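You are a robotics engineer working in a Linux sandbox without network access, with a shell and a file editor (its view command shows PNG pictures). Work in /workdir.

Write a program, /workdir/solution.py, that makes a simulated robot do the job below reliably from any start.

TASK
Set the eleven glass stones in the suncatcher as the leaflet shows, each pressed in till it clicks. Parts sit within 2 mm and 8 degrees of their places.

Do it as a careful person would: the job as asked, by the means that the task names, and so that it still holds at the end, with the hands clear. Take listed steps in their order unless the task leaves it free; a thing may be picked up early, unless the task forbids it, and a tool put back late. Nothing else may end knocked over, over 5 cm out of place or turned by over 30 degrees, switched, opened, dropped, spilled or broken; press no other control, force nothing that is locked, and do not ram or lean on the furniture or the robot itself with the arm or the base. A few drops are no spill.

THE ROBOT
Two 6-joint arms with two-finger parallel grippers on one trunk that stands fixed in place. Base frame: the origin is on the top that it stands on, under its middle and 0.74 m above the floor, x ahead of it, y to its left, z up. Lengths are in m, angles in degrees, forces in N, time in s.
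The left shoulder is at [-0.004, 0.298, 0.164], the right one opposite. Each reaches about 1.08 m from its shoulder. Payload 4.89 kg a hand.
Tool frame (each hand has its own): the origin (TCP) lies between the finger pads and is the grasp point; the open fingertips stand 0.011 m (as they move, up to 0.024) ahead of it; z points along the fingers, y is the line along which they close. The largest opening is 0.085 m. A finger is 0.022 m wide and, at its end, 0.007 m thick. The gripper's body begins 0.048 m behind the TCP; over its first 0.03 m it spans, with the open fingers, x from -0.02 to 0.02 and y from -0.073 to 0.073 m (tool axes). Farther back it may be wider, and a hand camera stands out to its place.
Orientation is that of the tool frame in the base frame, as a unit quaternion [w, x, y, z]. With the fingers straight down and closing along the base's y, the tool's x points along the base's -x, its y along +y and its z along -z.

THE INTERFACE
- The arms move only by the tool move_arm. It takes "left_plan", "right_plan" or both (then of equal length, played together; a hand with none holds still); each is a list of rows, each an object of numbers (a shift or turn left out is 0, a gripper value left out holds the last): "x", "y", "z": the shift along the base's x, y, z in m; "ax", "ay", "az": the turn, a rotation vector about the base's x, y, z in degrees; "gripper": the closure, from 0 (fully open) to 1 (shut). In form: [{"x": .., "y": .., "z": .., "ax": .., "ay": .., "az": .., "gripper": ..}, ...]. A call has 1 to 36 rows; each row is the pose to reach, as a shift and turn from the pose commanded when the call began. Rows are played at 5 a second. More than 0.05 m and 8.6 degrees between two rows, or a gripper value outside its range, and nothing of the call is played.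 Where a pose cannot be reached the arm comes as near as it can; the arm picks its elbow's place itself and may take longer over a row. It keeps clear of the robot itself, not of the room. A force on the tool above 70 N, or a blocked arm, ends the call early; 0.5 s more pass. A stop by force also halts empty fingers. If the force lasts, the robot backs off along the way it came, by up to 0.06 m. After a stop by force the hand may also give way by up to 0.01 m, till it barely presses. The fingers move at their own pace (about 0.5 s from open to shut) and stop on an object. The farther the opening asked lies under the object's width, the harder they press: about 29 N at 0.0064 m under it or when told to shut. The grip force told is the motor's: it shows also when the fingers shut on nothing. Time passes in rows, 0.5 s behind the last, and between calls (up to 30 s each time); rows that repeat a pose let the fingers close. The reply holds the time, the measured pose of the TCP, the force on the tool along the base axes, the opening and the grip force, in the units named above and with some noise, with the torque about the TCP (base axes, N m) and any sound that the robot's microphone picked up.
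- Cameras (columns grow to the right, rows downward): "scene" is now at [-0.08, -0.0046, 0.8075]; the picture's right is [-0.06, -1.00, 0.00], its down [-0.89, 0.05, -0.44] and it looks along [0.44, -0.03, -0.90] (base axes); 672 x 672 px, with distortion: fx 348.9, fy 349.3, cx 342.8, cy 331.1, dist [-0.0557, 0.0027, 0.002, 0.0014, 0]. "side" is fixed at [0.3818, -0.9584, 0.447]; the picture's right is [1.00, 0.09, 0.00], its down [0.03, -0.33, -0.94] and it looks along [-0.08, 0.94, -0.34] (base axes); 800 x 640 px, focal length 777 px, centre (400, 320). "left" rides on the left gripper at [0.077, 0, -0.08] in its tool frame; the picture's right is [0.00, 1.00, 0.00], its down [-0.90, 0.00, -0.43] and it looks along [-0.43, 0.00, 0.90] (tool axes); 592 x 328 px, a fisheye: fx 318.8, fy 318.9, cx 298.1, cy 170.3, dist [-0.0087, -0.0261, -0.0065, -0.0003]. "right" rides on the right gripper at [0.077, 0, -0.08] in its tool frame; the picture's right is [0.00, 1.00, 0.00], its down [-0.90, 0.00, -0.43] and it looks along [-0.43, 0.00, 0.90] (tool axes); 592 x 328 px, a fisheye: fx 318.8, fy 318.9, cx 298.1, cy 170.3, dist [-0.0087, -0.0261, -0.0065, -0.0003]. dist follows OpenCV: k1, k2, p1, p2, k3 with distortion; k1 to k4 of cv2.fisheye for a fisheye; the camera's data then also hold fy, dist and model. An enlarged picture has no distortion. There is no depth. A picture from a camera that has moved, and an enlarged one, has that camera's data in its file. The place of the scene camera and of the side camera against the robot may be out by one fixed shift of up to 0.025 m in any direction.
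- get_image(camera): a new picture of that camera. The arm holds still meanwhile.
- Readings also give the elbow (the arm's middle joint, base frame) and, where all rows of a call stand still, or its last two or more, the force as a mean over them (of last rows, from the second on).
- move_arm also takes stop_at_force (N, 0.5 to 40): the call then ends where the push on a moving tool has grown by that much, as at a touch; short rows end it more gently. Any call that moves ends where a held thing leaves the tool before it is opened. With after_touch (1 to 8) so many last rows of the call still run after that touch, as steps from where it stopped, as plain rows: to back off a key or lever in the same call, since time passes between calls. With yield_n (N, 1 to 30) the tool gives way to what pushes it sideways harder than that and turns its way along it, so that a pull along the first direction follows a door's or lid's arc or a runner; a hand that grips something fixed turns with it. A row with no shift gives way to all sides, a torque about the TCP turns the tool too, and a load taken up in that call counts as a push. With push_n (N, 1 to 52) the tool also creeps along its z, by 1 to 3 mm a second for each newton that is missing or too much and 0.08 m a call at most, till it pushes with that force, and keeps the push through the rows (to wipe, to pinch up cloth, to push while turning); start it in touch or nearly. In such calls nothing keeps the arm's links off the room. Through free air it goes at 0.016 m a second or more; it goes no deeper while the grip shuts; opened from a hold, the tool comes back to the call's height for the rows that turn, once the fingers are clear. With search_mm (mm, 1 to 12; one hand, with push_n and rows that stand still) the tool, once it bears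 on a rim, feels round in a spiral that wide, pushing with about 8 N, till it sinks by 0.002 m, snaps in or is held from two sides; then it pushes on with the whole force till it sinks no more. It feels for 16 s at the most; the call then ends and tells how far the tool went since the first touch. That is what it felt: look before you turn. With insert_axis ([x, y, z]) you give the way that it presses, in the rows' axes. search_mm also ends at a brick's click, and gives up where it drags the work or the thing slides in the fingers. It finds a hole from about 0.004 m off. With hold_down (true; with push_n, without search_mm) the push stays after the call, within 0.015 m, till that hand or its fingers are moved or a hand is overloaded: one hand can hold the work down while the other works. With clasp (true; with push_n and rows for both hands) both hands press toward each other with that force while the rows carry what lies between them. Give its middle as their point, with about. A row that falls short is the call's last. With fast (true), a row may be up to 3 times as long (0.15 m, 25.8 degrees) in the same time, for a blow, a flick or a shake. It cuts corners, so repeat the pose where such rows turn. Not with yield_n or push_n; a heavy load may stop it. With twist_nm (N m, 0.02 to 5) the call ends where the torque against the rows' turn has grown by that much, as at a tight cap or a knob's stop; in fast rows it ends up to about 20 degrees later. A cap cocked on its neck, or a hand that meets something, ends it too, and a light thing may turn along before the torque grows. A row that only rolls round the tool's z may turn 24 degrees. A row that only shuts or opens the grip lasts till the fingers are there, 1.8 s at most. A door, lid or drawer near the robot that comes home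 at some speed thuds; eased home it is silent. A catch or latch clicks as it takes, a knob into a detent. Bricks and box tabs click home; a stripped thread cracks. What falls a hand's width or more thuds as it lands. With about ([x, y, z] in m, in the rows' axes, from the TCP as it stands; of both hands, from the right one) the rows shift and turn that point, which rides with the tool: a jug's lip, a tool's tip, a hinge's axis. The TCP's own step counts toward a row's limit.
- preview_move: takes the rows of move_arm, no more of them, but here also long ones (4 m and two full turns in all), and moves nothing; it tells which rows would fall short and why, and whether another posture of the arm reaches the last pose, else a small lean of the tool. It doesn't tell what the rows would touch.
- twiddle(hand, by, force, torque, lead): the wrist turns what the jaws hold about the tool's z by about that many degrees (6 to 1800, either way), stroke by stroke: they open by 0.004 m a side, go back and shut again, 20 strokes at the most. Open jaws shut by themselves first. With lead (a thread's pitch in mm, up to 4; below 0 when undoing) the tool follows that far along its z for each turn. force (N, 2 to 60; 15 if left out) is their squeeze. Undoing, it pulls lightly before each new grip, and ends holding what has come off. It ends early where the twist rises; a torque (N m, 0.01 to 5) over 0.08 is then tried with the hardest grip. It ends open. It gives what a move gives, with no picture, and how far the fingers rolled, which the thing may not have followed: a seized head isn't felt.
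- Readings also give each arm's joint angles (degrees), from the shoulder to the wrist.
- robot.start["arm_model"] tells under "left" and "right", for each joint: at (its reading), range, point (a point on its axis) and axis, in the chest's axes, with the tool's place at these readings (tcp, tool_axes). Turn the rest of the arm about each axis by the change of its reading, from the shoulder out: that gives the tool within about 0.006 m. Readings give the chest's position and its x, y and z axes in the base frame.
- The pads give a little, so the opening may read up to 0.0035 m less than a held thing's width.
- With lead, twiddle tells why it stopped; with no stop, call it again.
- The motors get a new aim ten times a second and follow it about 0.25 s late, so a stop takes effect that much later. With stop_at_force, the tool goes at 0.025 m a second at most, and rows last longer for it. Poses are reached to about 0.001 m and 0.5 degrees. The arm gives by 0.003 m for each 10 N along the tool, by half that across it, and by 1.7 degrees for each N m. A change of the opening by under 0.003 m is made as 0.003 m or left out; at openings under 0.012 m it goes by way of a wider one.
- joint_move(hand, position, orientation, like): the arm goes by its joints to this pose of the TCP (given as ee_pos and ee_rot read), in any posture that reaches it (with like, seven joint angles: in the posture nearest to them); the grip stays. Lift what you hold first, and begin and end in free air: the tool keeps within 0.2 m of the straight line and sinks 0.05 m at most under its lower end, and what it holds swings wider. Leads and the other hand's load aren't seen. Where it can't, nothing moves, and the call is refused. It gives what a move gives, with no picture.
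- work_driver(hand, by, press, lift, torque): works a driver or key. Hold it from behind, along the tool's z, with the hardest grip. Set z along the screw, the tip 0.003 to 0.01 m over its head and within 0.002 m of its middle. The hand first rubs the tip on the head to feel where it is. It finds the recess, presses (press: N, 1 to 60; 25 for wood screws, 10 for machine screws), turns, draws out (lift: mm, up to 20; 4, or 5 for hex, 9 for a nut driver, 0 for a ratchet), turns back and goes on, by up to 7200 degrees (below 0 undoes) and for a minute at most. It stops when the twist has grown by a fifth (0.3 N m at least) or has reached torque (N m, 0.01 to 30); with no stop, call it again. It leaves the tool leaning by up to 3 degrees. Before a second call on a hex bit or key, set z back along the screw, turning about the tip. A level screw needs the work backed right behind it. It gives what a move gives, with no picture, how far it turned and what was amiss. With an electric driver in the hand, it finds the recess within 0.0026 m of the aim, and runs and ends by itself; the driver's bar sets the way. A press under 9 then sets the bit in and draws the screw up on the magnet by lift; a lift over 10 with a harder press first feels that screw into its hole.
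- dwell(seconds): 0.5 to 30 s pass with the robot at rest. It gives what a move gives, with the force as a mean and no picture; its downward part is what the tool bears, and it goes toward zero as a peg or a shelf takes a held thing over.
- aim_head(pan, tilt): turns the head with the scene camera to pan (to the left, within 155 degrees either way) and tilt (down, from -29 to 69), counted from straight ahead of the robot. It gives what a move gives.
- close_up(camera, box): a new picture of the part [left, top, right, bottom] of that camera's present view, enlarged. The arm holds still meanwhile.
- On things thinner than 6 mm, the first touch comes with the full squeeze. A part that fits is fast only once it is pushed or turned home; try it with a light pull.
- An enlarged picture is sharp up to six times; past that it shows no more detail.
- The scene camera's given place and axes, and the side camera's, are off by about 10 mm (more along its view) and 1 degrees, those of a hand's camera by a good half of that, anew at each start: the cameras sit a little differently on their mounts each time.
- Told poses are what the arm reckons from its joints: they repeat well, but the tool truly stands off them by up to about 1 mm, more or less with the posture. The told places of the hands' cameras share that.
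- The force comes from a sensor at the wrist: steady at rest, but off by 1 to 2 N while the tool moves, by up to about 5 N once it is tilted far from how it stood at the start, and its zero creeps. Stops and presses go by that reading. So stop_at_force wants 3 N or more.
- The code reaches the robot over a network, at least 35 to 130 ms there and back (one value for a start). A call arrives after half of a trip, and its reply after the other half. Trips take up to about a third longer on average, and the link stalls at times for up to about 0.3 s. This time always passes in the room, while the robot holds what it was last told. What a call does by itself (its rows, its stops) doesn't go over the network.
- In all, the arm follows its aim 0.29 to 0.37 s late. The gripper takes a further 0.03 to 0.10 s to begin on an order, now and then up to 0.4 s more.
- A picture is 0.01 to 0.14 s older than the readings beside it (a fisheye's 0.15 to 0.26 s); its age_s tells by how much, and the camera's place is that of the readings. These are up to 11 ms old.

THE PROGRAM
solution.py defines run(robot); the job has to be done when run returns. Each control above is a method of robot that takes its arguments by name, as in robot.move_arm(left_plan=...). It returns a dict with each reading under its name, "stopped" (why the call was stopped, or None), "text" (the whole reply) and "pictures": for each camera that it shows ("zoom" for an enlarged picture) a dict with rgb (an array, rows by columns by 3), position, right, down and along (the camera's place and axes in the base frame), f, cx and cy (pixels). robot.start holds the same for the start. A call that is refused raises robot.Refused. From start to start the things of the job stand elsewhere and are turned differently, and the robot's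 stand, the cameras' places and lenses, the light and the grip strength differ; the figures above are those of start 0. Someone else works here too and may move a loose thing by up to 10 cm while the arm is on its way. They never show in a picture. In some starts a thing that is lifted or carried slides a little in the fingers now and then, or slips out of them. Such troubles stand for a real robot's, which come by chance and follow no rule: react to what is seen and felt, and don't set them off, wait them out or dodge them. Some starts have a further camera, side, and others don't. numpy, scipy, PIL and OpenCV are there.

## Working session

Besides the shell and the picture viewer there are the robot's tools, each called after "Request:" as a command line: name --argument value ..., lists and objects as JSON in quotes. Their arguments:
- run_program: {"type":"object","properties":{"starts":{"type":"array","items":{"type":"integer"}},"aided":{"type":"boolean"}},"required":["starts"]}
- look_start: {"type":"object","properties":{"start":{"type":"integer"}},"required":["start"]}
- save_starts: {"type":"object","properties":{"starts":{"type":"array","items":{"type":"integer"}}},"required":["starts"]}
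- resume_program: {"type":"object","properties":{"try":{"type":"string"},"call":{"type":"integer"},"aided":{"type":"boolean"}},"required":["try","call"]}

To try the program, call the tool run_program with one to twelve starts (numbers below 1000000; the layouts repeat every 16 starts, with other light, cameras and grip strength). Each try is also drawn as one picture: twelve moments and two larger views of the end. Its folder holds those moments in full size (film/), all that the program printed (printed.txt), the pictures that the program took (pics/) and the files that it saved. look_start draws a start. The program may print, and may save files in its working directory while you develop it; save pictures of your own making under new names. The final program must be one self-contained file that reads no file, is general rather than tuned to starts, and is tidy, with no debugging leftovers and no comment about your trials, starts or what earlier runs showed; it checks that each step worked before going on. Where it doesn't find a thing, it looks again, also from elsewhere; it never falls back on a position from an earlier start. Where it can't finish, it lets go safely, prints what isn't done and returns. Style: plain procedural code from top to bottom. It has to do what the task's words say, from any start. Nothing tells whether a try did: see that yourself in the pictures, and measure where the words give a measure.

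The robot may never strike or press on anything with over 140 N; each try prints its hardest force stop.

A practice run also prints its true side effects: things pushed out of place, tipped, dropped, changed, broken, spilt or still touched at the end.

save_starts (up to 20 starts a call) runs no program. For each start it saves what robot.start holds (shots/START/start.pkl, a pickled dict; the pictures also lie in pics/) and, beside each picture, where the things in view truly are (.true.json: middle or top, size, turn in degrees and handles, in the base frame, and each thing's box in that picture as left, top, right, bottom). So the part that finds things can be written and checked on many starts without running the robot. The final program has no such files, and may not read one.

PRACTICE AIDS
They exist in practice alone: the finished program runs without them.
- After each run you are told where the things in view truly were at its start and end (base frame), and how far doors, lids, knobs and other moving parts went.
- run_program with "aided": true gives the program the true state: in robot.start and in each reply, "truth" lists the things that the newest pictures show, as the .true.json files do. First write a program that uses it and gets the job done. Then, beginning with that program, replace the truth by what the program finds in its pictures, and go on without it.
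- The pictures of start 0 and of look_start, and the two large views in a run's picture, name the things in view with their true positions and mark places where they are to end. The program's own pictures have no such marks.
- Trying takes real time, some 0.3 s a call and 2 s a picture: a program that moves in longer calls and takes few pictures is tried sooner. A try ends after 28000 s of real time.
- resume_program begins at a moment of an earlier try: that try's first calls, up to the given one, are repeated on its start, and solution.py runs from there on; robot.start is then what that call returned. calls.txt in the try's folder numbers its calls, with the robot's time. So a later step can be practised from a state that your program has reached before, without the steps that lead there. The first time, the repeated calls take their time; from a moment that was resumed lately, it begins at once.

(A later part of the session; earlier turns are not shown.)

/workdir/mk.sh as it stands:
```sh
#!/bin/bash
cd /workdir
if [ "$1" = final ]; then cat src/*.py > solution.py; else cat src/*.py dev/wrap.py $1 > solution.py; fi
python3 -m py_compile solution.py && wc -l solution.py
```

```bash
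cd /workdir; cat src/10_head.py src/60_moves.py src/80_handle.py
```

```text
"""Set the eleven glass stones in the suncatcher.

The left hand does the work and its camera does the seeing. The program surveys the table,
calibrates the camera on the frame and then fills the settings in the leaflet's order: the
large stone, the five ovals, the five small ones, each dome up and pressed until it snaps.
A stone that lies tipped or upside down is first turned over and set down again. A frame
that lies too near the arm's foot is slid within reach, and slid back if that was far.
After a step that did not work out, the table is looked over again from another side.

A pose is a pair (position, rotation matrix) in the base frame. Lengths are in metres.
"""
from functools import lru_cache
from types import SimpleNamespace

import cv2
import numpy as np
from scipy.ndimage import map_coordinates
from scipy.optimize import least_squares
from scipy.spatial.transform import Rotation

# The stones: semi-axes, and rings of 16 corners as (share of the semi-axes, inset, height).
STONE_AXES = {"large": (0.015, 0.015), "oval": (0.018, 0.011), "small": (0.0085, 0.0085)}
STONE_RINGS = [(1, 0.0011, 0), (1, 0, 0.0011), (1, 0, 0.0108), (0.82, 0, 0.0136), (0.46, 0, 0.0154)]
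STONE_MIDDLE = 0.008  # a stone's pose is that of this point above its flat back
WALL_TOP, STONE_TOP = STONE_RINGS[2][2], STONE_RINGS[4][2]
OUTLINE_BLUR = -0.08  # mm by which a stone looks larger than it is

# The frame: settings in the leaflet's order as (kind, distance from the middle, bearing).
SETTINGS = ([("large", 0.0, 0)] + [("oval", 0.043, 72 * k) for k in range(5)]
            + [("small", 0.066, 72 * k + 36) for k in range(5)])
BEZEL_GAP, BEZEL_WALL, BEZEL_TOP = 0.00035, 0.0028, 0.0065
BAR_HALF, BAR_TOP, WIRE, RING = 0.00205, 0.0033, 0.00155, 0.078
SEAT = 0.003  # height of a set stone's back

# The things around the work.
BOARD = (0.19, 0.25, 0.008)
LEAFLET = (0.193, 0.42, 0.265)
ROBOT_PARTS = [((0.005, 0.0), 0.05, 0.14),  # the head's foot, its pole and the right arm's foot
               ((-0.02, 0.0), 0.025, 0.8),  # as (centre, radius, top)
               ((0.06, -0.42), 0.085, 0.3)]

# The hand and its camera, in the tool frame.
MAX_OPENING = 0.085
CAMERA_AT = np.array([0.077, 0.0, -0.08])
CAMERA_AXES = np.array([[0, -0.9025, -0.4307], [1, 0, 0], [0, -0.4307, 0.9025]])
FINGERS_DOWN = np.diag([-1.0, 1.0, -1.0])
FINGER_HALF = 0.011
UP = np.array([0.0, 0.0, 1.0])

# The left arm: where its first two axes meet, its wrist's three lengths, and how near to and
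# far from the shoulder the wrist may come.
SHOULDER = np.array([0.06, 0.42, 0.164])
WRIST = (0.242, 0.1, 0.134)
SPAN = (0.168, 0.8)

# How the hand works.
SAFE_HEIGHT = 0.34  # of the TCP, above all that stands on the table
SWEEPS = [(0.3, -90, (0.24, 0.1, -0.04, -0.18, -0.3)),  # rows of survey pictures as (x, yaw, ys)
          (0.24, -90, (0.27, 0.14, 0.01, -0.12, -0.25)),
          (0.34, 90, (0.2, 0.07, -0.06, -0.19, -0.3))]
APPROACH, HOVER = 0.03, 0.03  # above a stone before taking it, above a setting for the last look
LEANS = np.arange(-50, 46, 5)
PRESS, FIRM_PRESS = 28, 33  # N
PALE_SEEN = 0.12  # the least contrast of the board and the leaflet against the table
FRAME_SEEN = 0.2  # the least share of the frame's edges that a good fit finds
STONE_MISFIT = {"large": 0.55, "oval": 0.4, "small": 0.4}  # mm; yellow stands out least against the brass

# The map of the table: its corner, its cell and its size (rows along x, columns along y).
MAP_CORNER, CELL, MAP_SHAPE = np.array([-0.1, -0.64]), 0.001, (900, 1240)

job = SimpleNamespace()  # the robot and all that is known so far


class Setback(Exception):
    """A step did not work out. The program looks again and tries anew."""


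# ---------------------------------------------------------------- geometry

def turn(axis, degrees):
    axis = np.asarray(axis, float)
    return Rotation.from_rotvec(axis / np.linalg.norm(axis) * degrees, degrees=True).as_matrix()


def rotvec(rot):
    return Rotation.from_matrix(rot).as_rotvec(degrees=True)


def from_rotvec(degrees):
    return Rotation.from_rotvec(degrees, degrees=True).as_matrix()


def unit(v):
    return v / (np.linalg.norm(v, axis=-1, keepdims=True) + 1e-12)


def angle_between(a, b):
    return np.degrees(np.arccos(np.clip(unit(a) @ unit(b), -1, 1)))


def swing(a, b):
    """The smallest turn that takes direction a to direction b, as a rotation vector."""
    return unit(np.cross(a, b)) * angle_between(a, b)


def hand_down(yaw, lean=0.0):
    """Fingers down. At yaw 0 the camera is on the robot's side; a lean lowers the camera."""
    return turn(UP, yaw) @ turn([0, 1, 0], -lean) @ FINGERS_DOWN


def compose(a, b):
    return a[0] + a[1] @ b[0], a[1] @ b[1]


def invert(pose):
    return -pose[1].T @ pose[0], pose[1].T


def place(pose, points):
    return points @ pose[1].T + pose[0]


def shifted(pose, by):
    return pose[0] + by, pose[1]


def circle(n):
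    t = np.arange(n) * 2 * np.pi / n
    return np.c_[np.cos(t), np.sin(t)]


def stone_corners(kind):
    axes = np.array(STONE_AXES[kind])
    return np.vstack([np.c_[circle(16) * (axes * share - inset), np.full(16, z - STONE_MIDDLE)]
                      for share, inset, z in STONE_RINGS])


def setting_pose(index):
    """The pose of the stone that is set in this setting, in the frame's own axes."""
    _, distance, bearing = SETTINGS[index]
    rot = turn(UP, bearing)
    return rot @ [distance, 0, SEAT + STONE_MIDDLE], rot


# ---------------------------------------------------------------- moving

def measured(hand="left"):
    w, x, y, z = job.reading[hand + "_ee_rot"]
    return np.array(job.reading[hand + "_ee_pos"]), Rotation.from_quat([x, y, z, w]).as_matrix()


def rows_for(poses, hand):
    start, rows, last = job.aim[hand], [], np.zeros(3)
    for position, rot in poses:
        short = rotvec(rot @ start[1].T)
        last = min(short, short - 360 * unit(short), key=lambda vector: np.linalg.norm(vector - last))
        rows.append(dict(zip(("x", "y", "z", "ax", "ay", "az"), np.r_[position - start[0], last].tolist())))
    return rows


def take_in(reply):
    """Keep a reply's readings. A stone snaps as it goes home and pops if it comes loose."""
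    job.reading = reply
    heard = " ".join(line for line in reply["text"].splitlines() if line.startswith("heard"))
    job.snapped |= "snap" in heard
    if "pop" in heard:
        job.popped_near = measured()[0]


def play(poses, hand="left", **options):
    """Move through the poses. Tells whether the move was stopped on the way."""
    for first in range(0, len(poses), 36):
        part = poses[first:first + 36]
        take_in(job.robot.move_arm(**{hand + "_plan": rows_for(part, hand)}, **options))
        stopped = job.reading["stopped"]
        job.aim[hand] = measured(hand) if stopped else part[-1]
        if job.held and job.reading["left_grip_width"] < job.held.width - 0.004:
            job.held = None
            raise Setback("the stone slipped out of the fingers")
        if stopped:
            return True
    return False


def arrived(hand="left"):
    (position, rot), (aim, aim_rot) = measured(hand), job.aim[hand]
    if np.linalg.norm(position - aim) < 0.004 and np.linalg.norm(rotvec(rot @ aim_rot.T)) < 3:
        return True
    job.aim[hand] = position, rot
    return False


def follow(poses, hand="left"):
    """Move through free air and come to rest."""
    if play(poses + poses[-1:] * 2, hand) or not arrived(hand):
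        raise Setback(f"the {hand} hand did not get to where it was sent")


def glide(by, step=0.01):
    """A straight move from where the hand is."""
    follow(between(job.aim["left"], shifted(job.aim["left"], by), step))


def feel(by, force, step=0.004):
    """A straight move that ends at a touch. Tells whether there was one."""
    poses = between(job.aim["left"], shifted(job.aim["left"], by), step)
    return play(poses + poses[-1:], stop_at_force=force)


def can_go(*goals):
    """Whether there is a way to the first pose and the robot can go on from there to the others."""
    poses = route(goals[0])
    if poses is None:
        return False
    poses = poses[:-1:len(poses) // 25 + 1] + list(goals)
    return "fall short" not in job.robot.preview_move(left_plan=rows_for(poses, "left"))["text"]


def travel(goal):
    poses = route(goal)
    if poses is None:
        raise Setback("no free way for the hand")
    follow(poses)


def settle(goal):
    """Take out the small error with which the arm stops."""
    position, rot = measured()
    aim, aim_rot = job.aim["left"]
    follow([(aim + goal[0] - position, goal[1] @ rot.T @ aim_rot)])


def set_opening(opening):
    job.opening = min(opening, MAX_OPENING)
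    take_in(job.robot.move_arm(left_plan=[{"gripper": 1 - job.opening / MAX_OPENING}]))


def whole_view():
    job.lens = make_view(job.robot.get_image(camera="left")["pictures"]["left"], measured())
    return job.lens


def close_view(point, radius):
    """An enlarged picture of what lies within this radius of the point."""
    camera = camera_on(measured(), job.mount)
    middle = np.clip(to_pixels(job.lens, camera, point), 20, job.lens.size - 20)
    half = job.lens.f * radius / np.linalg.norm(point - camera[0])
    box = np.r_[np.maximum(middle - half, 0), np.minimum(middle + half, job.lens.size)]
    return make_view(job.robot.close_up(camera="left", box=[int(v) for v in box])["pictures"]["zoom"], measured())


def clear_the_hands():
    """Lift both hands above everything, and swing the right arm out of the left one's way."""
    for hand in ("left", "right"):
        start = job.aim[hand]
        follow([shifted(start, UP * (SAFE_HEIGHT - start[0][2]) * share / 5) for share in range(1, 6)], hand)
    poses, (position, rot) = [], job.aim["right"]
    for bearing, radius in ((-20, 0.4), (-50, 0.4), (-80, 0.4), (-110, 0.42), (-145, 0.55)):
        goal = np.r_[SHOULDER[:2] * [1, -1], SAFE_HEIGHT] + turn(UP, bearing) @ [radius, 0, 0]
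        change = rotvec(hand_down(bearing) @ rot.T)
        count = int(max(np.linalg.norm(goal - position) / 0.04, np.linalg.norm(change) / 8)) + 1
        poses += [(position + (goal - position) * k / count, from_rotvec(change * k / count) @ rot)
                  for k in range(1, count + 1)]
        position, rot = poses[-1]
    follow(poses, "right")
    job.hands_cleared = True


# ---------------------------------------------------------------- handling a stone

def pad_corners(width):
    return np.array([[x, 0, tip_ahead(width)] for x in (-FINGER_HALF, FINGER_HALF)])


def tips_above_back(held):
    """How far the fingertips stay above the plane of the stone's back."""
    return place(invert(held.pose), pad_corners(held.width))[:, 2].min() + STONE_MIDDLE


def ready_to_set(held):
    """Whether the stone can go into a setting as it is held."""
    across = held.kind != "oval" or abs(held.pose[1][1, 1]) > 0.9
    return across and angle_between(held.pose[1][:, 2], -UP) < 14 and tips_above_back(held) > 0.0028


def set_down_options(held):
    """For each lean of the hand: how bad it is to put the stone down so, and the TCP's height.

    Dome up is best; from nearly so the stone rights itself. Else it is laid on its side,
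    from where one more turn does it. The fingertips may reach the table before the stone.
    """
    leans = np.radians(LEANS)
    up = np.c_[-np.sin(leans), np.zeros(len(leans)), -np.cos(leans)]
    tilts = np.degrees(np.arccos(np.clip(up @ held.pose[1][:, 2], -1, 1)))
    stone_low = (place(held.pose, stone_corners(held.kind)) @ up.T).min(axis=0)
    low = np.minimum(stone_low, (pad_corners(held.width) @ up.T).min(axis=0))
    costs = np.interp(tilts, [0, 10, 22, 35, 60, 80, 90, 100, 115, 160, 180],
                      [0, 0.1, 0.4, 1.6, 2.4, 1.7, 1.5, 1.9, 4, 3.4, 3])
    if held.width < 2 * STONE_AXES[held.kind][0]:  # an oval held across would come to stand on its end
        costs += 2 * ((tilts > 35) & (tilts < 160))
    return costs + np.interp(stone_low - low, [0, 0.003, 0.006], [0, 0.25, 2]) + np.abs(LEANS) / 250, -low


def grasp_options(kind, pose):
    """Ways to hold a stone that lies so, each with its cost, best first."""
    rot, (a, b) = pose[1], STONE_AXES[kind]
    level = np.cross(rot[2], UP)
    first = np.degrees(np.arctan2(level[1], level[0])) if kind != "oval" else 0
    wall = np.outer(np.linspace(0.0005, WALL_TOP, 20) - STONE_MIDDLE, UP)
    options = []
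    for spin in first + np.arange(0, 360, 90 if kind == "oval" else 22.5):
        width = 2 * (a if spin % 180 == 90 else b)
        for pitch in range(-180, 180, 5):
            hand = turn(UP, spin + (90 if kind != "oval" else 0)) @ hand_down(0, pitch)
            lean = angle_between(rot @ hand[:, 2], -UP)
            if lean > max(LEANS) + 6:
                continue
            straight = pitch == 0 and (kind != "oval" or width == 2 * b)
            if not straight and abs((rot @ hand)[2, 1]) > 0.3:
                continue
            depths = (0.003, 0.002) if straight else np.arange(-0.002, 0.0075, 0.0015)
            for depth in depths:
                for aside in (0, -0.003, 0.003, -0.006, 0.006):
                    held = SimpleNamespace(kind=kind, width=width,
                                           pose=(np.array([aside, 0, tip_ahead(width) - depth]), hand.T))
                    points = place(held.pose, wall)
                    touch = np.mean((np.abs(points[:, 0]) < FINGER_HALF - 0.001) & (points[:, 2] < tip_ahead(width)))
                    if touch < 0.35:
                        continue
                    cost = 0 if straight else 2 + set_down_options(held)[0].min()
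                    options.append((cost + 1.5 * max(0.7 - touch, 0) + 30 * abs(aside) + lean / 200, held))
    return sorted(options, key=lambda option: option[0])


def plan_grasp(stone, pose):
    """The best grasp that there is room for: how it holds the stone, and the opening to come with."""
    heights, now = obstacles(without=stone), yaw_and_tilt(job.aim["left"])[0]
    found = []
    for cost, held in grasp_options(stone.kind, pose):
        if len(found) >= 12 and cost > sorted(item[0] for item in found)[11]:
            break
        hand = compose(pose, invert(held.pose))
        for more, slack, margin in ((0, 0.009, 0.004), (0.3, 0.007, 0.0015), (0.9, 0.004, 0.0)):
            if intrusion(hand, heights, held.width + slack, margin) < -0.0005:
                more += abs(yaw_and_tilt(hand)[0] - now) / 1000 + 0.15 * job.dice.random() * job.setbacks
                found.append((cost + more, held, held.width + slack))
                break
    for _, held, opening in sorted(found, key=lambda item: item[0])[:12]:
        hand = compose(pose, invert(held.pose))
        if can_go(shifted(hand, -APPROACH * hand[1][:, 2]), hand):
            return held, opening
    raise Setback(f"no room to take the {stone.kind} stone")


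def grasp(stone, pose, planes):
    """Go to the stone, make sure that it is still there, and close the fingers on it."""
    set_opening(2 * STONE_AXES[stone.kind][0] + 0.02)
    held, opening = plan_grasp(stone, pose)
    hand = compose(pose, invert(held.pose))
    travel(shifted(hand, -APPROACH * hand[1][:, 2]))
    positions, _, misfits = fit_stone(stone.kind, np.vstack([planes, look_at(stone)[1]]),
                                      pose[0][None], pose[1][None], np.diag([0, 0, 0, 5, 5, 5]))
    if misfits[0] > STONE_MISFIT[stone.kind] or np.linalg.norm(positions[0] - pose[0]) > 0.002:
        raise Setback(f"the {stone.kind} stone has moved")
    pose = positions[0], pose[1]
    hand = compose(pose, invert(held.pose))
    set_opening(opening)
    settle(shifted(hand, -APPROACH * hand[1][:, 2]))
    if feel(APPROACH * hand[1][:, 2], 5) and np.linalg.norm(measured()[0] - hand[0]) > 0.0012:
        glide(-APPROACH * hand[1][:, 2])
        raise Setback(f"the fingers met something beside the {stone.kind} stone")
    middle = place(invert(measured()), pose[0])
    held.pose = middle * [1, 0, 1], held.pose[1]
    set_opening(0)
    if abs(job.reading["left_grip_width"] - held.width) > 0.003:
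        set_opening(opening)
        glide(-APPROACH * hand[1][:, 2])
        raise Setback(f"the fingers did not close on the {stone.kind} stone as they should")
    job.held, job.opening = held, held.width


def release():
    """Open a little and draw the fingers back."""
    width, job.held = job.held.width, None
    set_opening(width + 0.007)
    glide(-APPROACH * job.aim["left"][1][:, 2])


def note_loose(kind, at):
    footprint = at[:2] + circle(12) * STONE_AXES[kind][0]
    job.stones.append(SimpleNamespace(kind=kind, at=at, footprint=footprint))


def forget(stone):
    job.stones = [other for other in job.stones if other is not stone]


def pick_up(stone, pose, planes):
    """Take the stone and lift it. Tells whether it was seen to sit in the fingers."""
    grasp(stone, pose, planes)
    forget(stone)
    glide(0.035 * UP, 0.005)
    return look_at_held()


def free_spots(heights):
    """Level places with room all round, the roomiest first."""
    coarse = heights[::2, ::2]
    uneven = cv2.morphologyEx(coarse, cv2.MORPH_GRADIENT, disc(1)) > 0
    level = cv2.distanceTransform(np.uint8(~uneven & (coarse < BOARD[2] + 0.001)), cv2.DIST_L2, 5) * 2 * CELL
    open_air = cv2.distanceTransform(np.uint8(coarse < 0.06), cv2.DIST_L2, 5) * 2 * CELL
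    points = np.dstack([table_cells(), coarse])
    reach = np.linalg.norm(points[..., :2] - SHOULDER[:2], axis=-1)
    usable = ((level > 0.022) & (points[..., 0] > 0.12) & (np.abs(points[..., 1]) < 0.32)
              & (np.abs(reach - 0.55) < 0.2))
    merit = (np.minimum(level, 0.06) * 2 + np.minimum(open_air, 0.2) - 0.3 * np.abs(reach - 0.55)
             - 0.1 * np.linalg.norm(points - job.aim["left"][0], axis=-1))
    keep = np.s_[::8, ::8]
    return points[keep][usable[keep]][np.argsort(-merit[keep][usable[keep]])]


def put_down():
    """Put the held stone on a free spot, turned as far toward dome up as the hand can lean."""
    held, heights = job.held, obstacles()
    costs, lifts = set_down_options(held)
    now, found = yaw_and_tilt(job.aim["left"])[0], []
    for rank, spot in enumerate(free_spots(heights)[:25]):
        for k in np.argsort(costs)[:4]:
            for yaw in range(-180, 180, 30):
                rot = hand_down(yaw, LEANS[k])
                hand = spot - rot @ held.pose[0] * [1, 1, 0] + lifts[k] * UP, rot
                if intrusion(shifted(hand, 0.005 * UP), heights, held.width + 0.007, 0.003) < 0:
                    found.append((costs[k] + rank / 100 + abs(yaw_and_tilt(hand)[0] - now) / 2000, hand))
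    for _, hand in sorted(found, key=lambda item: item[0])[:20]:
        if can_go(shifted(hand, 0.02 * UP), hand):
            break
    else:
        raise Setback("no free spot to put the stone down")
    travel(shifted(hand, 0.02 * UP))
    if feel(-0.024 * UP, 4, 0.002):
        glide(0.0007 * UP)
    at = place(measured(), held.pose[0])
    note_loose(held.kind, np.r_[at[:2], height_at(job.ground, at[None])[0] + STONE_MIDDLE])
    release()
```

```bash
cd /workdir; cat src/90_main.py
```

```text
# ---------------------------------------------------------------- setting a stone

def hand_over_setting(index, spin):
    """The hand's pose that puts the held stone into the setting, turned by spin."""
    seat = seat_pose(index)
    return compose((seat[0], turn(UP, spin) @ seat[1]), invert(job.held.pose))


def choose_spin(index):
    heights, now, found = obstacles(), yaw_and_tilt(job.aim["left"])[0], []
    for spin in range(0, 360, 180 if job.held.kind == "oval" else 15):
        hand = shifted(hand_over_setting(index, spin), 0.003 * UP)
        for cost, margin in ((0, 0.004), (1, 0.0015), (2, 0.0)):
            if intrusion(hand, heights, job.held.width + 0.007, margin) < 0:
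                inward = unit((job.frame[:3] / 1000 - hand[0]) * [1, 1, 0]) @ hand[1][:, 0] if index else 0
                found.append((cost + abs(yaw_and_tilt(hand)[0] - now) / 400 - 0.3 * inward, spin))
                break
    for _, spin in sorted(found)[:8]:
        hand = hand_over_setting(index, spin)
        if can_go(shifted(hand, HOVER * UP), hand):
            return spin
    raise Setback("no room for the hand at the setting")


def back_height():
    """How high the held stone's back is above its seat."""
    return place(measured(), place(job.held.pose, -STONE_MIDDLE * UP))[2] - SEAT - job.frame[2] / 1000


def set_held_stone(index):
    """Line the stone up over its setting by sight and press it in. Tells whether it snapped.

    If it didn't, it is left as the last of the loose stones: in the setting or on the table.
    """
    spin = choose_spin(index)
    job.snapped = False
    for attempt in range(3):
        travel(shifted(hand_over_setting(index, spin), HOVER * UP))
        view = close_view(place(measured(), job.held.pose[0]) - 0.02 * UP, 0.07)
        refit_frame(view)
        if not check_held(view) and attempt:
            travel(shifted(hand_over_setting(index, spin), 0.12 * UP))
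            look_at_held()
        if not ready_to_set(job.held):
            break
        hand = hand_over_setting(index, spin)
        if job.misses >= 2:  # the aim may be a little off: try round about it
            hand = shifted(hand, 0.001 * turn(UP, 137 * job.misses)[:, 0])
        travel(shifted(hand, (HOVER - 0.005) * UP))
        if feel(shifted(hand, 0.008 * UP)[0] - job.aim["left"][0], 6):
            raise Setback("something lies in the setting")
        settle(shifted(hand, 0.007 * UP))
        feel(-0.022 * UP, PRESS, 0.002)
        job.misses = 0 if job.snapped else job.misses + 1
        if job.snapped or abs(back_height()) < 0.0016:
            release()
            if not job.snapped:
                note_loose(SETTINGS[index][0], seat_pose(index)[0])
            return job.snapped
        glide(0.012 * UP)
    put_down()
    return False


def press_from_above(pose):
    """Press a stone that stands in its setting home with the shut fingertips."""
    top = pose[0] + (STONE_TOP - STONE_MIDDLE) * UP
    set_opening(0)
    travel((top + (tip_ahead(0) + 0.015) * UP, hand_down(yaw_and_tilt(job.aim["left"])[0])))
    job.snapped = False
    feel(-0.033 * UP, FIRM_PRESS, 0.0015)
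    above_seat = measured()[0][2] - tip_ahead(0) - STONE_TOP - SEAT
    glide(0.03 * UP)
    if not job.snapped and abs(above_seat) > 0.0016:
        raise Setback("the stone did not snap in")


def press_popped_stone():
    """Press the set stones again, beginning where the pop was heard, till one snaps."""
    near, job.popped_near = job.popped_near, None
    for _, pose in sorted(set_stones(), key=lambda item: np.linalg.norm(item[1][0] - near)):
        press_from_above(pose)
        if job.snapped:
            return


def next_stone(kind):
    """A stone that lies on the frame, else the loose one of this kind that has the most room.

    After setbacks chance has a say too.
    """
    def merit(stone):
        gaps = [np.linalg.norm(other.at - stone.at) for other in job.stones if other is not stone]
        return (min(gaps + [0.06]) + 0.15 * on_frame(stone.at) - 0.06 * (stone.at[0] < 0.06)
                + 0.1 * job.dice.random() * job.setbacks)

    stones = [stone for stone in job.stones if stone.kind == kind or on_frame(stone.at)]
    if not stones:
        raise Setback(f"no loose {kind} stone was seen")
    return max(stones, key=merit)


def fill(index):
    """Bring a stone into this setting, turning it dome up first where that is needed.

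    A stone that lies on the frame comes first: it is pressed home, set or put aside.
    """
    kind = SETTINGS[index][0]
    stone = next_stone(kind)
    for rounds in range(6):
        set_opening(0.07)
        pose, planes = examine(stone)
        under = setting_under(stone.kind, pose)
        if under is not None and job.setbacks < 3:
            press_from_above(pose)
            forget(stone)
            job.filled = job.filled | {under}
            return
        seen = pick_up(stone, pose, planes)
        if stone.kind != kind:
            put_down()
            return
        if not ready_to_set(job.held) or (not seen and rounds < 2):
            put_down()
        elif set_held_stone(index):
            job.filled = job.filled | {index}
            return
        stone = job.stones[-1]
    raise Setback(f"the {kind} stone could not be brought into its setting")


# ---------------------------------------------------------------- moving the frame

def in_reach(shift, margin):
    """Whether the arm could fold far enough for all open settings if the frame were shifted so."""
    hands = [(seat_pose(index)[0] + shift + 0.02 * UP, FINGERS_DOWN) for index in empty_settings()]
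    return min(arm_posture(hand)[2] for hand in hands) > SPAN[0] + margin


def slide_frame(shift):
    """Take the frame by the rim of an oval setting and slide it over the table."""
    heights, now = obstacles(), yaw_and_tilt(job.aim["left"])[0]
    width = 2 * (STONE_AXES["oval"][1] + BEZEL_WALL)
    set_opening(width + 0.004)
    hands = []
    for index in range(1, 6):
        position, rot = seat_pose(index)
        position = np.r_[position[:2], tip_ahead(width) + 0.002] + 0.004 * rot[:, 0]
        hands += [(position, rot @ hand_down(yaw)) for yaw in (0, 180)]
    hands = [hand for hand in hands if intrusion(shifted(hand, 0.006 * UP), heights, job.opening, -0.001) < 0
             and intrusion(shifted(hand, shift), job.ground, job.opening, 0.004) < 0]
    hands.sort(key=lambda hand: abs(yaw_and_tilt(hand)[0] - now) + 200 * job.dice.random() * job.setbacks)
    hand = next((hand for hand in hands if can_go(shifted(hand, APPROACH * UP), hand, shifted(hand, shift))), None)
    if hand is None:
        raise Setback("no room to take hold of the frame")
    travel(shifted(hand, APPROACH * UP))
    refit_frame(close_view(hand[0] - 0.02 * UP, 0.07))
    settle(shifted(hand, APPROACH * UP))
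    blocked = feel(-APPROACH * UP, 5)
    if not blocked:
        set_opening(0)
        blocked = abs(job.reading["left_grip_width"] - width) > 0.003 or feel(shift, 12)
        set_opening(width + 0.004)
    moved = (measured()[0] - hand[0]) * [1, 1, 0]
    job.slid, job.frame = job.slid + moved, job.frame + np.r_[moved * 1000, 0]
    glide(APPROACH * UP)
    if blocked:
        raise Setback("the frame could not be slid all the way")
    check_frame(job.frame)


def bring_within_reach():
    """If the frame lies too near the arm's foot, slide it the least way over free table."""
    if in_reach(0, 0):
        return
    heights = obstacles(with_frame=False)
    rim = np.c_[circle(200) * (RING + 0.02), np.zeros(200)]
    shifts = []
    for way in np.c_[circle(36), np.zeros(36)]:
        ahead = job.frame[:3] / 1000 + rim[rim @ way > 0]
        for distance in np.arange(0.015, 0.17, 0.005):
            if height_at(heights, ahead + way * distance).max() > 0:
                break
            if in_reach(way * distance, 0.006):
                shifts.append((distance + 0.03 * job.dice.random() * job.setbacks, way * distance))
                break
    if not shifts:
        raise Setback("no room to bring the frame within reach")
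    slide_frame(min(shifts, key=lambda item: item[0])[1])


# ---------------------------------------------------------------- the whole job

def next_step():
    """Do the next thing that is to be done. Tells whether the job is finished."""
    if job.popped_near is not None:
        press_popped_stone()
    elif empty_settings():
        bring_within_reach()
        fill(empty_settings()[0])
    elif np.linalg.norm(job.slid) > 0.04:
        slide_frame(-job.slid)
    else:
        set_opening(MAX_OPENING)
        check_frame(job.frame)
        if empty_settings():
            raise Setback("a setting is empty")
        return True
    return False


def recover():
    """After a setback: get clear, put down what is held and look the table over."""
    if not job.hands_cleared:
        clear_the_hands()
    if job.aim["left"][0][2] < 0.07:
        glide(0.03 * UP)
    if job.held:
        put_down()
    set_opening(0.05)
    if job.frame is None:
        first_survey()
    else:
        survey()


def leave():
    """End with empty hands, clear of everything."""
    try:
        if job.held:
            put_down()
    except (Setback, job.robot.Refused):
        if job.held:
            feel(-0.15 * UP, 4)
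            release()
    position, rot = job.aim["left"]
    play(between((position, rot), (np.r_[position[:2], max(position[2], 0.2)], rot), 0.03))


def run(robot):
    vars(job).clear()
    vars(job).update(robot=robot, reading=robot.start, hands_cleared=False, opening=MAX_OPENING, held=None,
                     snapped=False, popped_near=None, frame=None, slid=np.zeros(3), filled=set(), stones=[],
                     sweeps=0, misses=0, setbacks=0, dice=np.random.default_rng(0))
    job.aim = {hand: measured(hand) for hand in ("left", "right")}
    job.told_camera = told_camera(robot.start["pictures"]["left"], measured())
    finished, unsure = False, True
    for _ in range(80):
        try:
            if unsure:
                recover()
                unsure = False
            finished = next_step()
            job.setbacks = 0
        except (Setback, robot.Refused, ValueError, cv2.error) as setback:  # the last two: a fit that failed
            print(f"Setback: {setback}.")
            job.setbacks, unsure = job.setbacks + 1, True
        if finished or job.setbacks >= 10:
            break
    leave()
    empty = [SETTINGS[index][0] for index in empty_settings()]
    if finished:
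        print("All eleven stones are set.")
    else:
        print("Not done: " + (f"still to set: {', '.join(empty)}." if empty else "the last check did not pass."))
```

```bash
cd /workdir; sed -n 44,60p runs/027_start395/trace.txt | cut -c1-400; cat tmp/common.py; cat dev/wrap.py; grep -l "70 N" runs/*/trace.txt
```

```text
[133] FILL 3 t 190.0
[140] LOOK oval [ 216.93 -188.67   15.63] tilt 0.0 yaw -21.7 ev 0.84 low 7.6 n 128 misfit 0.13 | true err [-0.07  0.33 -0.37] tilt 0 yaw -22.0
[142]   plan [ 0.    0.   20.99] pitch 0.0 rx 0.0 tips 5.0 w 56.3 open 31 yaw,tilt [-22.  -0.   0.   0.]
[146]   settle err [ 0.84 -0.19 -0.42] [ 0.11 -0.02  0.12]
[148]   grasp [ 1.19  0.   21.37] pitch 0.0 rx 0.0 tips 5.4 w 22.0
[150]   held  [ 0.82  0.07 21.24] pitch -0.0 rx -0.0 tips 5.3 w 22.0 True [(64, 0.09), (64, 0.07), (64, 0.07)] | true err [-0.03  0.21  0.56] tilt 0 yaw -22.0 inhand [ 0.7 -0.1 21.8]
[153]   frame moved [-0.4   0.06  0.21 -0.12] share 0.77
[153]   held  [ 0.93  0.08 21.25] pitch -0.0 rx -0.0 tips 5.3 w 22.0 True [(64, 0.11), (64, 0.1), (64, 0.09)] | true err [ 0.76 -0.6   0.15] tilt 0 yaw 162.0 inhand [ 0.  -0.3 21.4]
[156]   settle err [-0.43 -0.66 -0.18] [-0.12  0.02  0.14]
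[157]    stopped: stopped in row 11 (left hand): the force on the tool passed its limit at 70 N (the readings are from after the ['heard: snap'] F [0.6, -0.5, 0.8] w 0.022 pos [191.9 132.6  31.1]
[157]   release at [192.81 132.24   9.86] tilt 0.1 yaw 162.4
[159] FILL 4 t 227.1
[166] LOOK oval [ 401.38 -308.      7.59] tilt 0.0 yaw -21.6 ev 0.75 low -0.4 n 128 misfit 0.11 | true err [ 0.38  0.   -0.41] tilt 0 yaw -22.0
[168]   plan [ 0.    0.   20.99] pitch 0.0 rx 0.0 tips 5.0 w 56.3 open 31 yaw,tilt [-22.   0.  -0.   0.]
[172]   settle err [-0.03 -0.36 -0.2 ] [ 0.09 -0.13  0.05]
[174]   grasp [ 0.2  0.  21.2] pitch 0.0 rx 0.0 tips 5.2 w 22.0
[176]   held  [ 0.22  0.06 21.13] pitch 0.0 rx -0.0 tips 5.1 w 22.0 True [(64, 0.09), (64, 0.07), (64, 0.07)] | true err [0.26 0.07 0.37] tilt 1 yaw -22.0 inhand [ 0.4 -0.1 21.5]
import glob,pickle,sys,time,types,numpy as np,cv2
np.set_printoptions(precision=3,suppress=True,linewidth=200)
M=types.ModuleType('sol'); exec(compile(''.join(open(f).read() for f in sorted(glob.glob('/workdir/src/*.py'))),'/workdir/tmp/all.py','exec'),M.__dict__)
open('/workdir/tmp/all.py','w').write(''.join(open(f).read() for f in sorted(glob.glob('/workdir/src/*.py'))))
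globals().update({k:v for k,v in M.__dict__.items() if not k.startswith('__')})
STARTS=(1,2,3,4,6,7,9,11,12,14)
def load(s):
    L=pickle.load(open(f'/workdir/runs/006_start{s}/log.pkl','rb'))
    job.mount=np.zeros(6); job.told_offset=np.mean([l['pic']['position']-l['tp']-l['tR']@CAMERA_AT for l in L],0)
    return L
def note_filled(f): job.filled=set(f)
KN={'large round stone':'large','oval stone':'oval','small round stone':'small'}
def runlog(d):
    L=pickle.load(open(glob.glob(f'/workdir/runs/{d}/log.pkl')[0],'rb'))
    fs=sorted([f for f in glob.glob(f'/workdir/runs/{d}/pics/*.png') if not f.split('/')[-1].startswith('000')],key=lambda f:int(f.split('/')[-1].split('_')[0]))
    for l,f in zip(L[::-1],fs[::-1]): l['file']=f
    return {l['n']:l for l in L}
def runview(d,l):
    f=l['file']
    job.mount,job.told_camera,job.frame=l['mount'],l.get('cam',(CAMERA_AT,Rotation.from_matrix(CAMERA_AXES).as_matrix())),l['frame']; note_filled(l['filled'])
    job.held=l['held'] and types.SimpleNamespace(kind=l['held'][0],pose=l['held'][1],width=l['held'][2])
    job.stones=[types.SimpleNamespace(kind=k,at=a) for k,a in l['stones']]
    rgb=cv2.imread(f)[...,::-1].copy(); v=make_view(dict(l['pic'],rgb=rgb),l['hand']); v.rgb=rgb; return v


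# ======================================================= development wrapper (not in the final file)
import pickle as _pk, time as _tm, traceback as _tb
np.set_printoptions(precision=2, suppress=True, linewidth=220)
_LOG = []; _OUT = open('trace.txt', 'w'); _N = [0]; _TRUTH = [None]; _PIC = [None]
def _p(*a):
    print('[%d]' % _N[0], *a, file=_OUT); _OUT.flush()
class _Spy:
    def __init__(s, r): s.r = r; s.start = r.start; s.Refused = r.Refused
    def __getattr__(s, n):
        def f(**k):
            _N[0] += 1
            if _N[0] > 1100: raise SystemError('too many calls')
            r = getattr(s.r, n)(**k)
            if r.get('truth'): _TRUTH[0] = r['truth']
            if n == 'preview_move' and 'fall short' in r['text']: _p('   preview:', r['text'][:150])
            if n == 'move_arm':
                h = [l for l in r['text'].splitlines() if l.startswith('heard')]
                if r['stopped'] or h: _p('   stopped:', str(r['stopped'])[:110], h, 'F', r['left_ft_force'], 'w', r['left_grip_width'], 'pos', np.array(r['left_ee_pos']) * 1000)
            return r
        return f
def _pose(p): return '%s tilt %.1f yaw %.1f' % (p[0] * 1000, angle_between(p[1][:, 2], UP), np.degrees(np.arctan2(p[1][1, 0], p[1][0, 0])))
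def _held(h): return '%s pitch %.1f rx %.1f tips %.1f w %.1f' % (h.pose[0] * 1000, np.degrees(np.arctan2(h.pose[1][0, 2], -h.pose[1][2, 2])), np.degrees(h.pose[1][1, 2]), tips_above_back(h) * 1000, job.reading['left_grip_width'] * 1000)
def _true(p):
    t = [x for x in (_TRUTH[0] or []) if 'stone' in x['name']]
    if not t: return None
    return min(t, key=lambda x: np.linalg.norm(np.array(x['centre']) - p))
def _ts(p):
    t = _true(p); return '' if t is None else '| true err %s tilt %s yaw %s' % ((p - t['centre']) * 1000, t['tilt'], t['yaw'])
def _th(v):
    h = v.hand; t = _true(place(h, job.held.pose[0]))
    return '' if t is None else 'inhand %s' % (place(invert(h), np.array(t['centre'])) * 1000).round(1)
def _wrap(name, after=None, before=None):
    f = globals()[name]
    def g(*a, **k):
        if before: before(*a, **k)
        try: r = f(*a, **k)
        except Exception as e:
            if name in ('next_step', 'recover'): _p('SETBACK', e, [(f.name, f.lineno) for f in _tb.extract_tb(e.__traceback__) if f.name != 'g'][-4:])
            raise
        if after: after(r, *a, **k)
        return r
    globals()[name] = g
def _mv(r, picture, hand):
    r.n = _N[0]
    _LOG.append(dict(n=_N[0], pic={k: v for k, v in picture.items() if k != 'rgb'}, truth=_TRUTH[0], hand=measured(), mount=getattr(job, 'mount', None), cam=job.told_camera, frame=job.frame, filled=job.filled,
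                     held=job.held and (job.held.kind, job.held.pose, job.held.width), stones=[(s.kind, s.at) for s in job.stones]))
_wrap('make_view', _mv)
_wrap('next_step'); _wrap('recover')
_wrap('first_survey', lambda r: _p('mount', job.mount, 'frame', job.frame, 'stones', len(job.stones)))
_wrap('survey', lambda r: _p('survey frame', job.frame, 'stones', [(s.kind[0], (s.at[:2] * 1000).round().astype(int).tolist()) for s in job.stones]))
_wrap('lying_pose', lambda r, k, vs, pl, near: _p('LOOK', k, _pose(r[0]), 'ev %.2f' % facet_evidence(vs, k, r[0]), 'low %.1f' % (place(r[0], stone_corners(k))[:, 2].min() * 1000), 'n', len(pl), 'misfit %.2f' % r[1], _ts(r[0][0])))
_wrap('plan_grasp', lambda r, s, p: _p('  plan', _held(r[0]), 'open %.0f' % (r[1] * 1000), 'yaw,tilt', yaw_and_tilt(compose(p, invert(r[0].pose))).round()))
_wrap('grasp', lambda r, *a: _p('  grasp', _held(job.held)))
_MF = []
_wrap('fit_stone', lambda r, k, pl, *a: _MF.append((len(pl), round(float(r[2][0]), 2))))
_wrap('check_held', lambda r, v: _p('  held ', _held(job.held), r, _MF, _ts(place(v.hand, job.held.pose[0])), _th(v)), lambda v: _MF.clear())
_wrap('fit_frame', lambda r, v, f, with_mount=False: with_mount or _p('  frame moved', r[0] - f, 'share %.2f' % r[1]))
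_wrap('back_height', lambda r: _p('  back %.2f' % (r * 1000)))
_wrap('settle', lambda r, g: _p('  settle err', (measured()[0] - g[0]) * 1000, rotvec(measured()[1] @ g[1].T)))
_wrap('put_down', lambda r: _p('  put down', job.stones[-1].at * 1000, yaw_and_tilt(job.aim['left']).round()))
_wrap('release', before=lambda: _p('  release at', _pose(compose(measured(), job.held.pose))))
_wrap('check_frame', lambda r, f: _p('  check frame', job.frame, sorted(job.filled)))
_wrap('slide_frame', lambda r, s: _p('  slid', job.slid * 1000), before=lambda s: _p('SLIDE', s * 1000))
_wrap('fill', before=lambda i: _p('FILL', i, 't', job.reading['t']))
_wrap('press_from_above', before=lambda *a: _p('  PRESS FROM ABOVE'))
_run = run
def run(robot):
    import io, contextlib
    buf = io.StringIO()
    try:
        with contextlib.redirect_stdout(buf): _run(_Spy(robot))
    finally:
        _pk.dump(_LOG, open('log.pkl', 'wb'))
        print('\n'.join(l for l in buf.getvalue().splitlines() if not l.startswith('Set stone')))
runs/016_start33/trace.txt
runs/027_start395/trace.txt
```

```bash
cd /workdir; grep "70 N" runs/016_start33/trace.txt | cut -c1-300; ls runs/027_start395 runs/016_start33; grep -n -i "force" runs/027_start395/calls.txt | head -30; sed -n 150,162p runs/027_start395/calls.txt | cut -c1-250
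```

```text
[177]    stopped: stopped in row 12 (left hand): the force on the tool passed its limit at 70 N (the readings are from after the ['heard: snap'] F [-0.9, 0.3, 2.4] w 0.0 pos [224.4 168.6  43. ]
runs/016_start33:
calls.txt
film
film.png
log.pkl
pics
printed.txt
solution.py
trace.txt

runs/027_start395:
calls.txt
film
film.png
log.pkl
pics
printed.txt
solution.py
trace.txt
150 210.8 s close_up
151 210.9 s preview_move
152 216.6 s move_arm
153 216.7 s close_up
154 218.1 s move_arm
155 220.0 s move_arm
156 221.3 s move_arm
157 224.1 s move_arm
158 225.2 s move_arm
159 227.1 s move_arm
160 228.2 s move_arm
161 228.4 s preview_move
162 232.1 s move_arm
```

```bash
cd /workdir; ./mk.sh final; wc -l solution.py; awk 'length>120' solution.py | wc -l; python3 -m pyflakes solution.py 2>&1 | head; python3 -c "import ast;ast.parse(open('solution.py').read())"; grep -n -i "truth\|pickle\|open(\|start [0-9]\|trial\|debug" solution.py; cp solution.py tmp/solution_v2.py
```

```text
1547 solution.py
1547 solution.py
0
python3.13: No module named pyflakes
```

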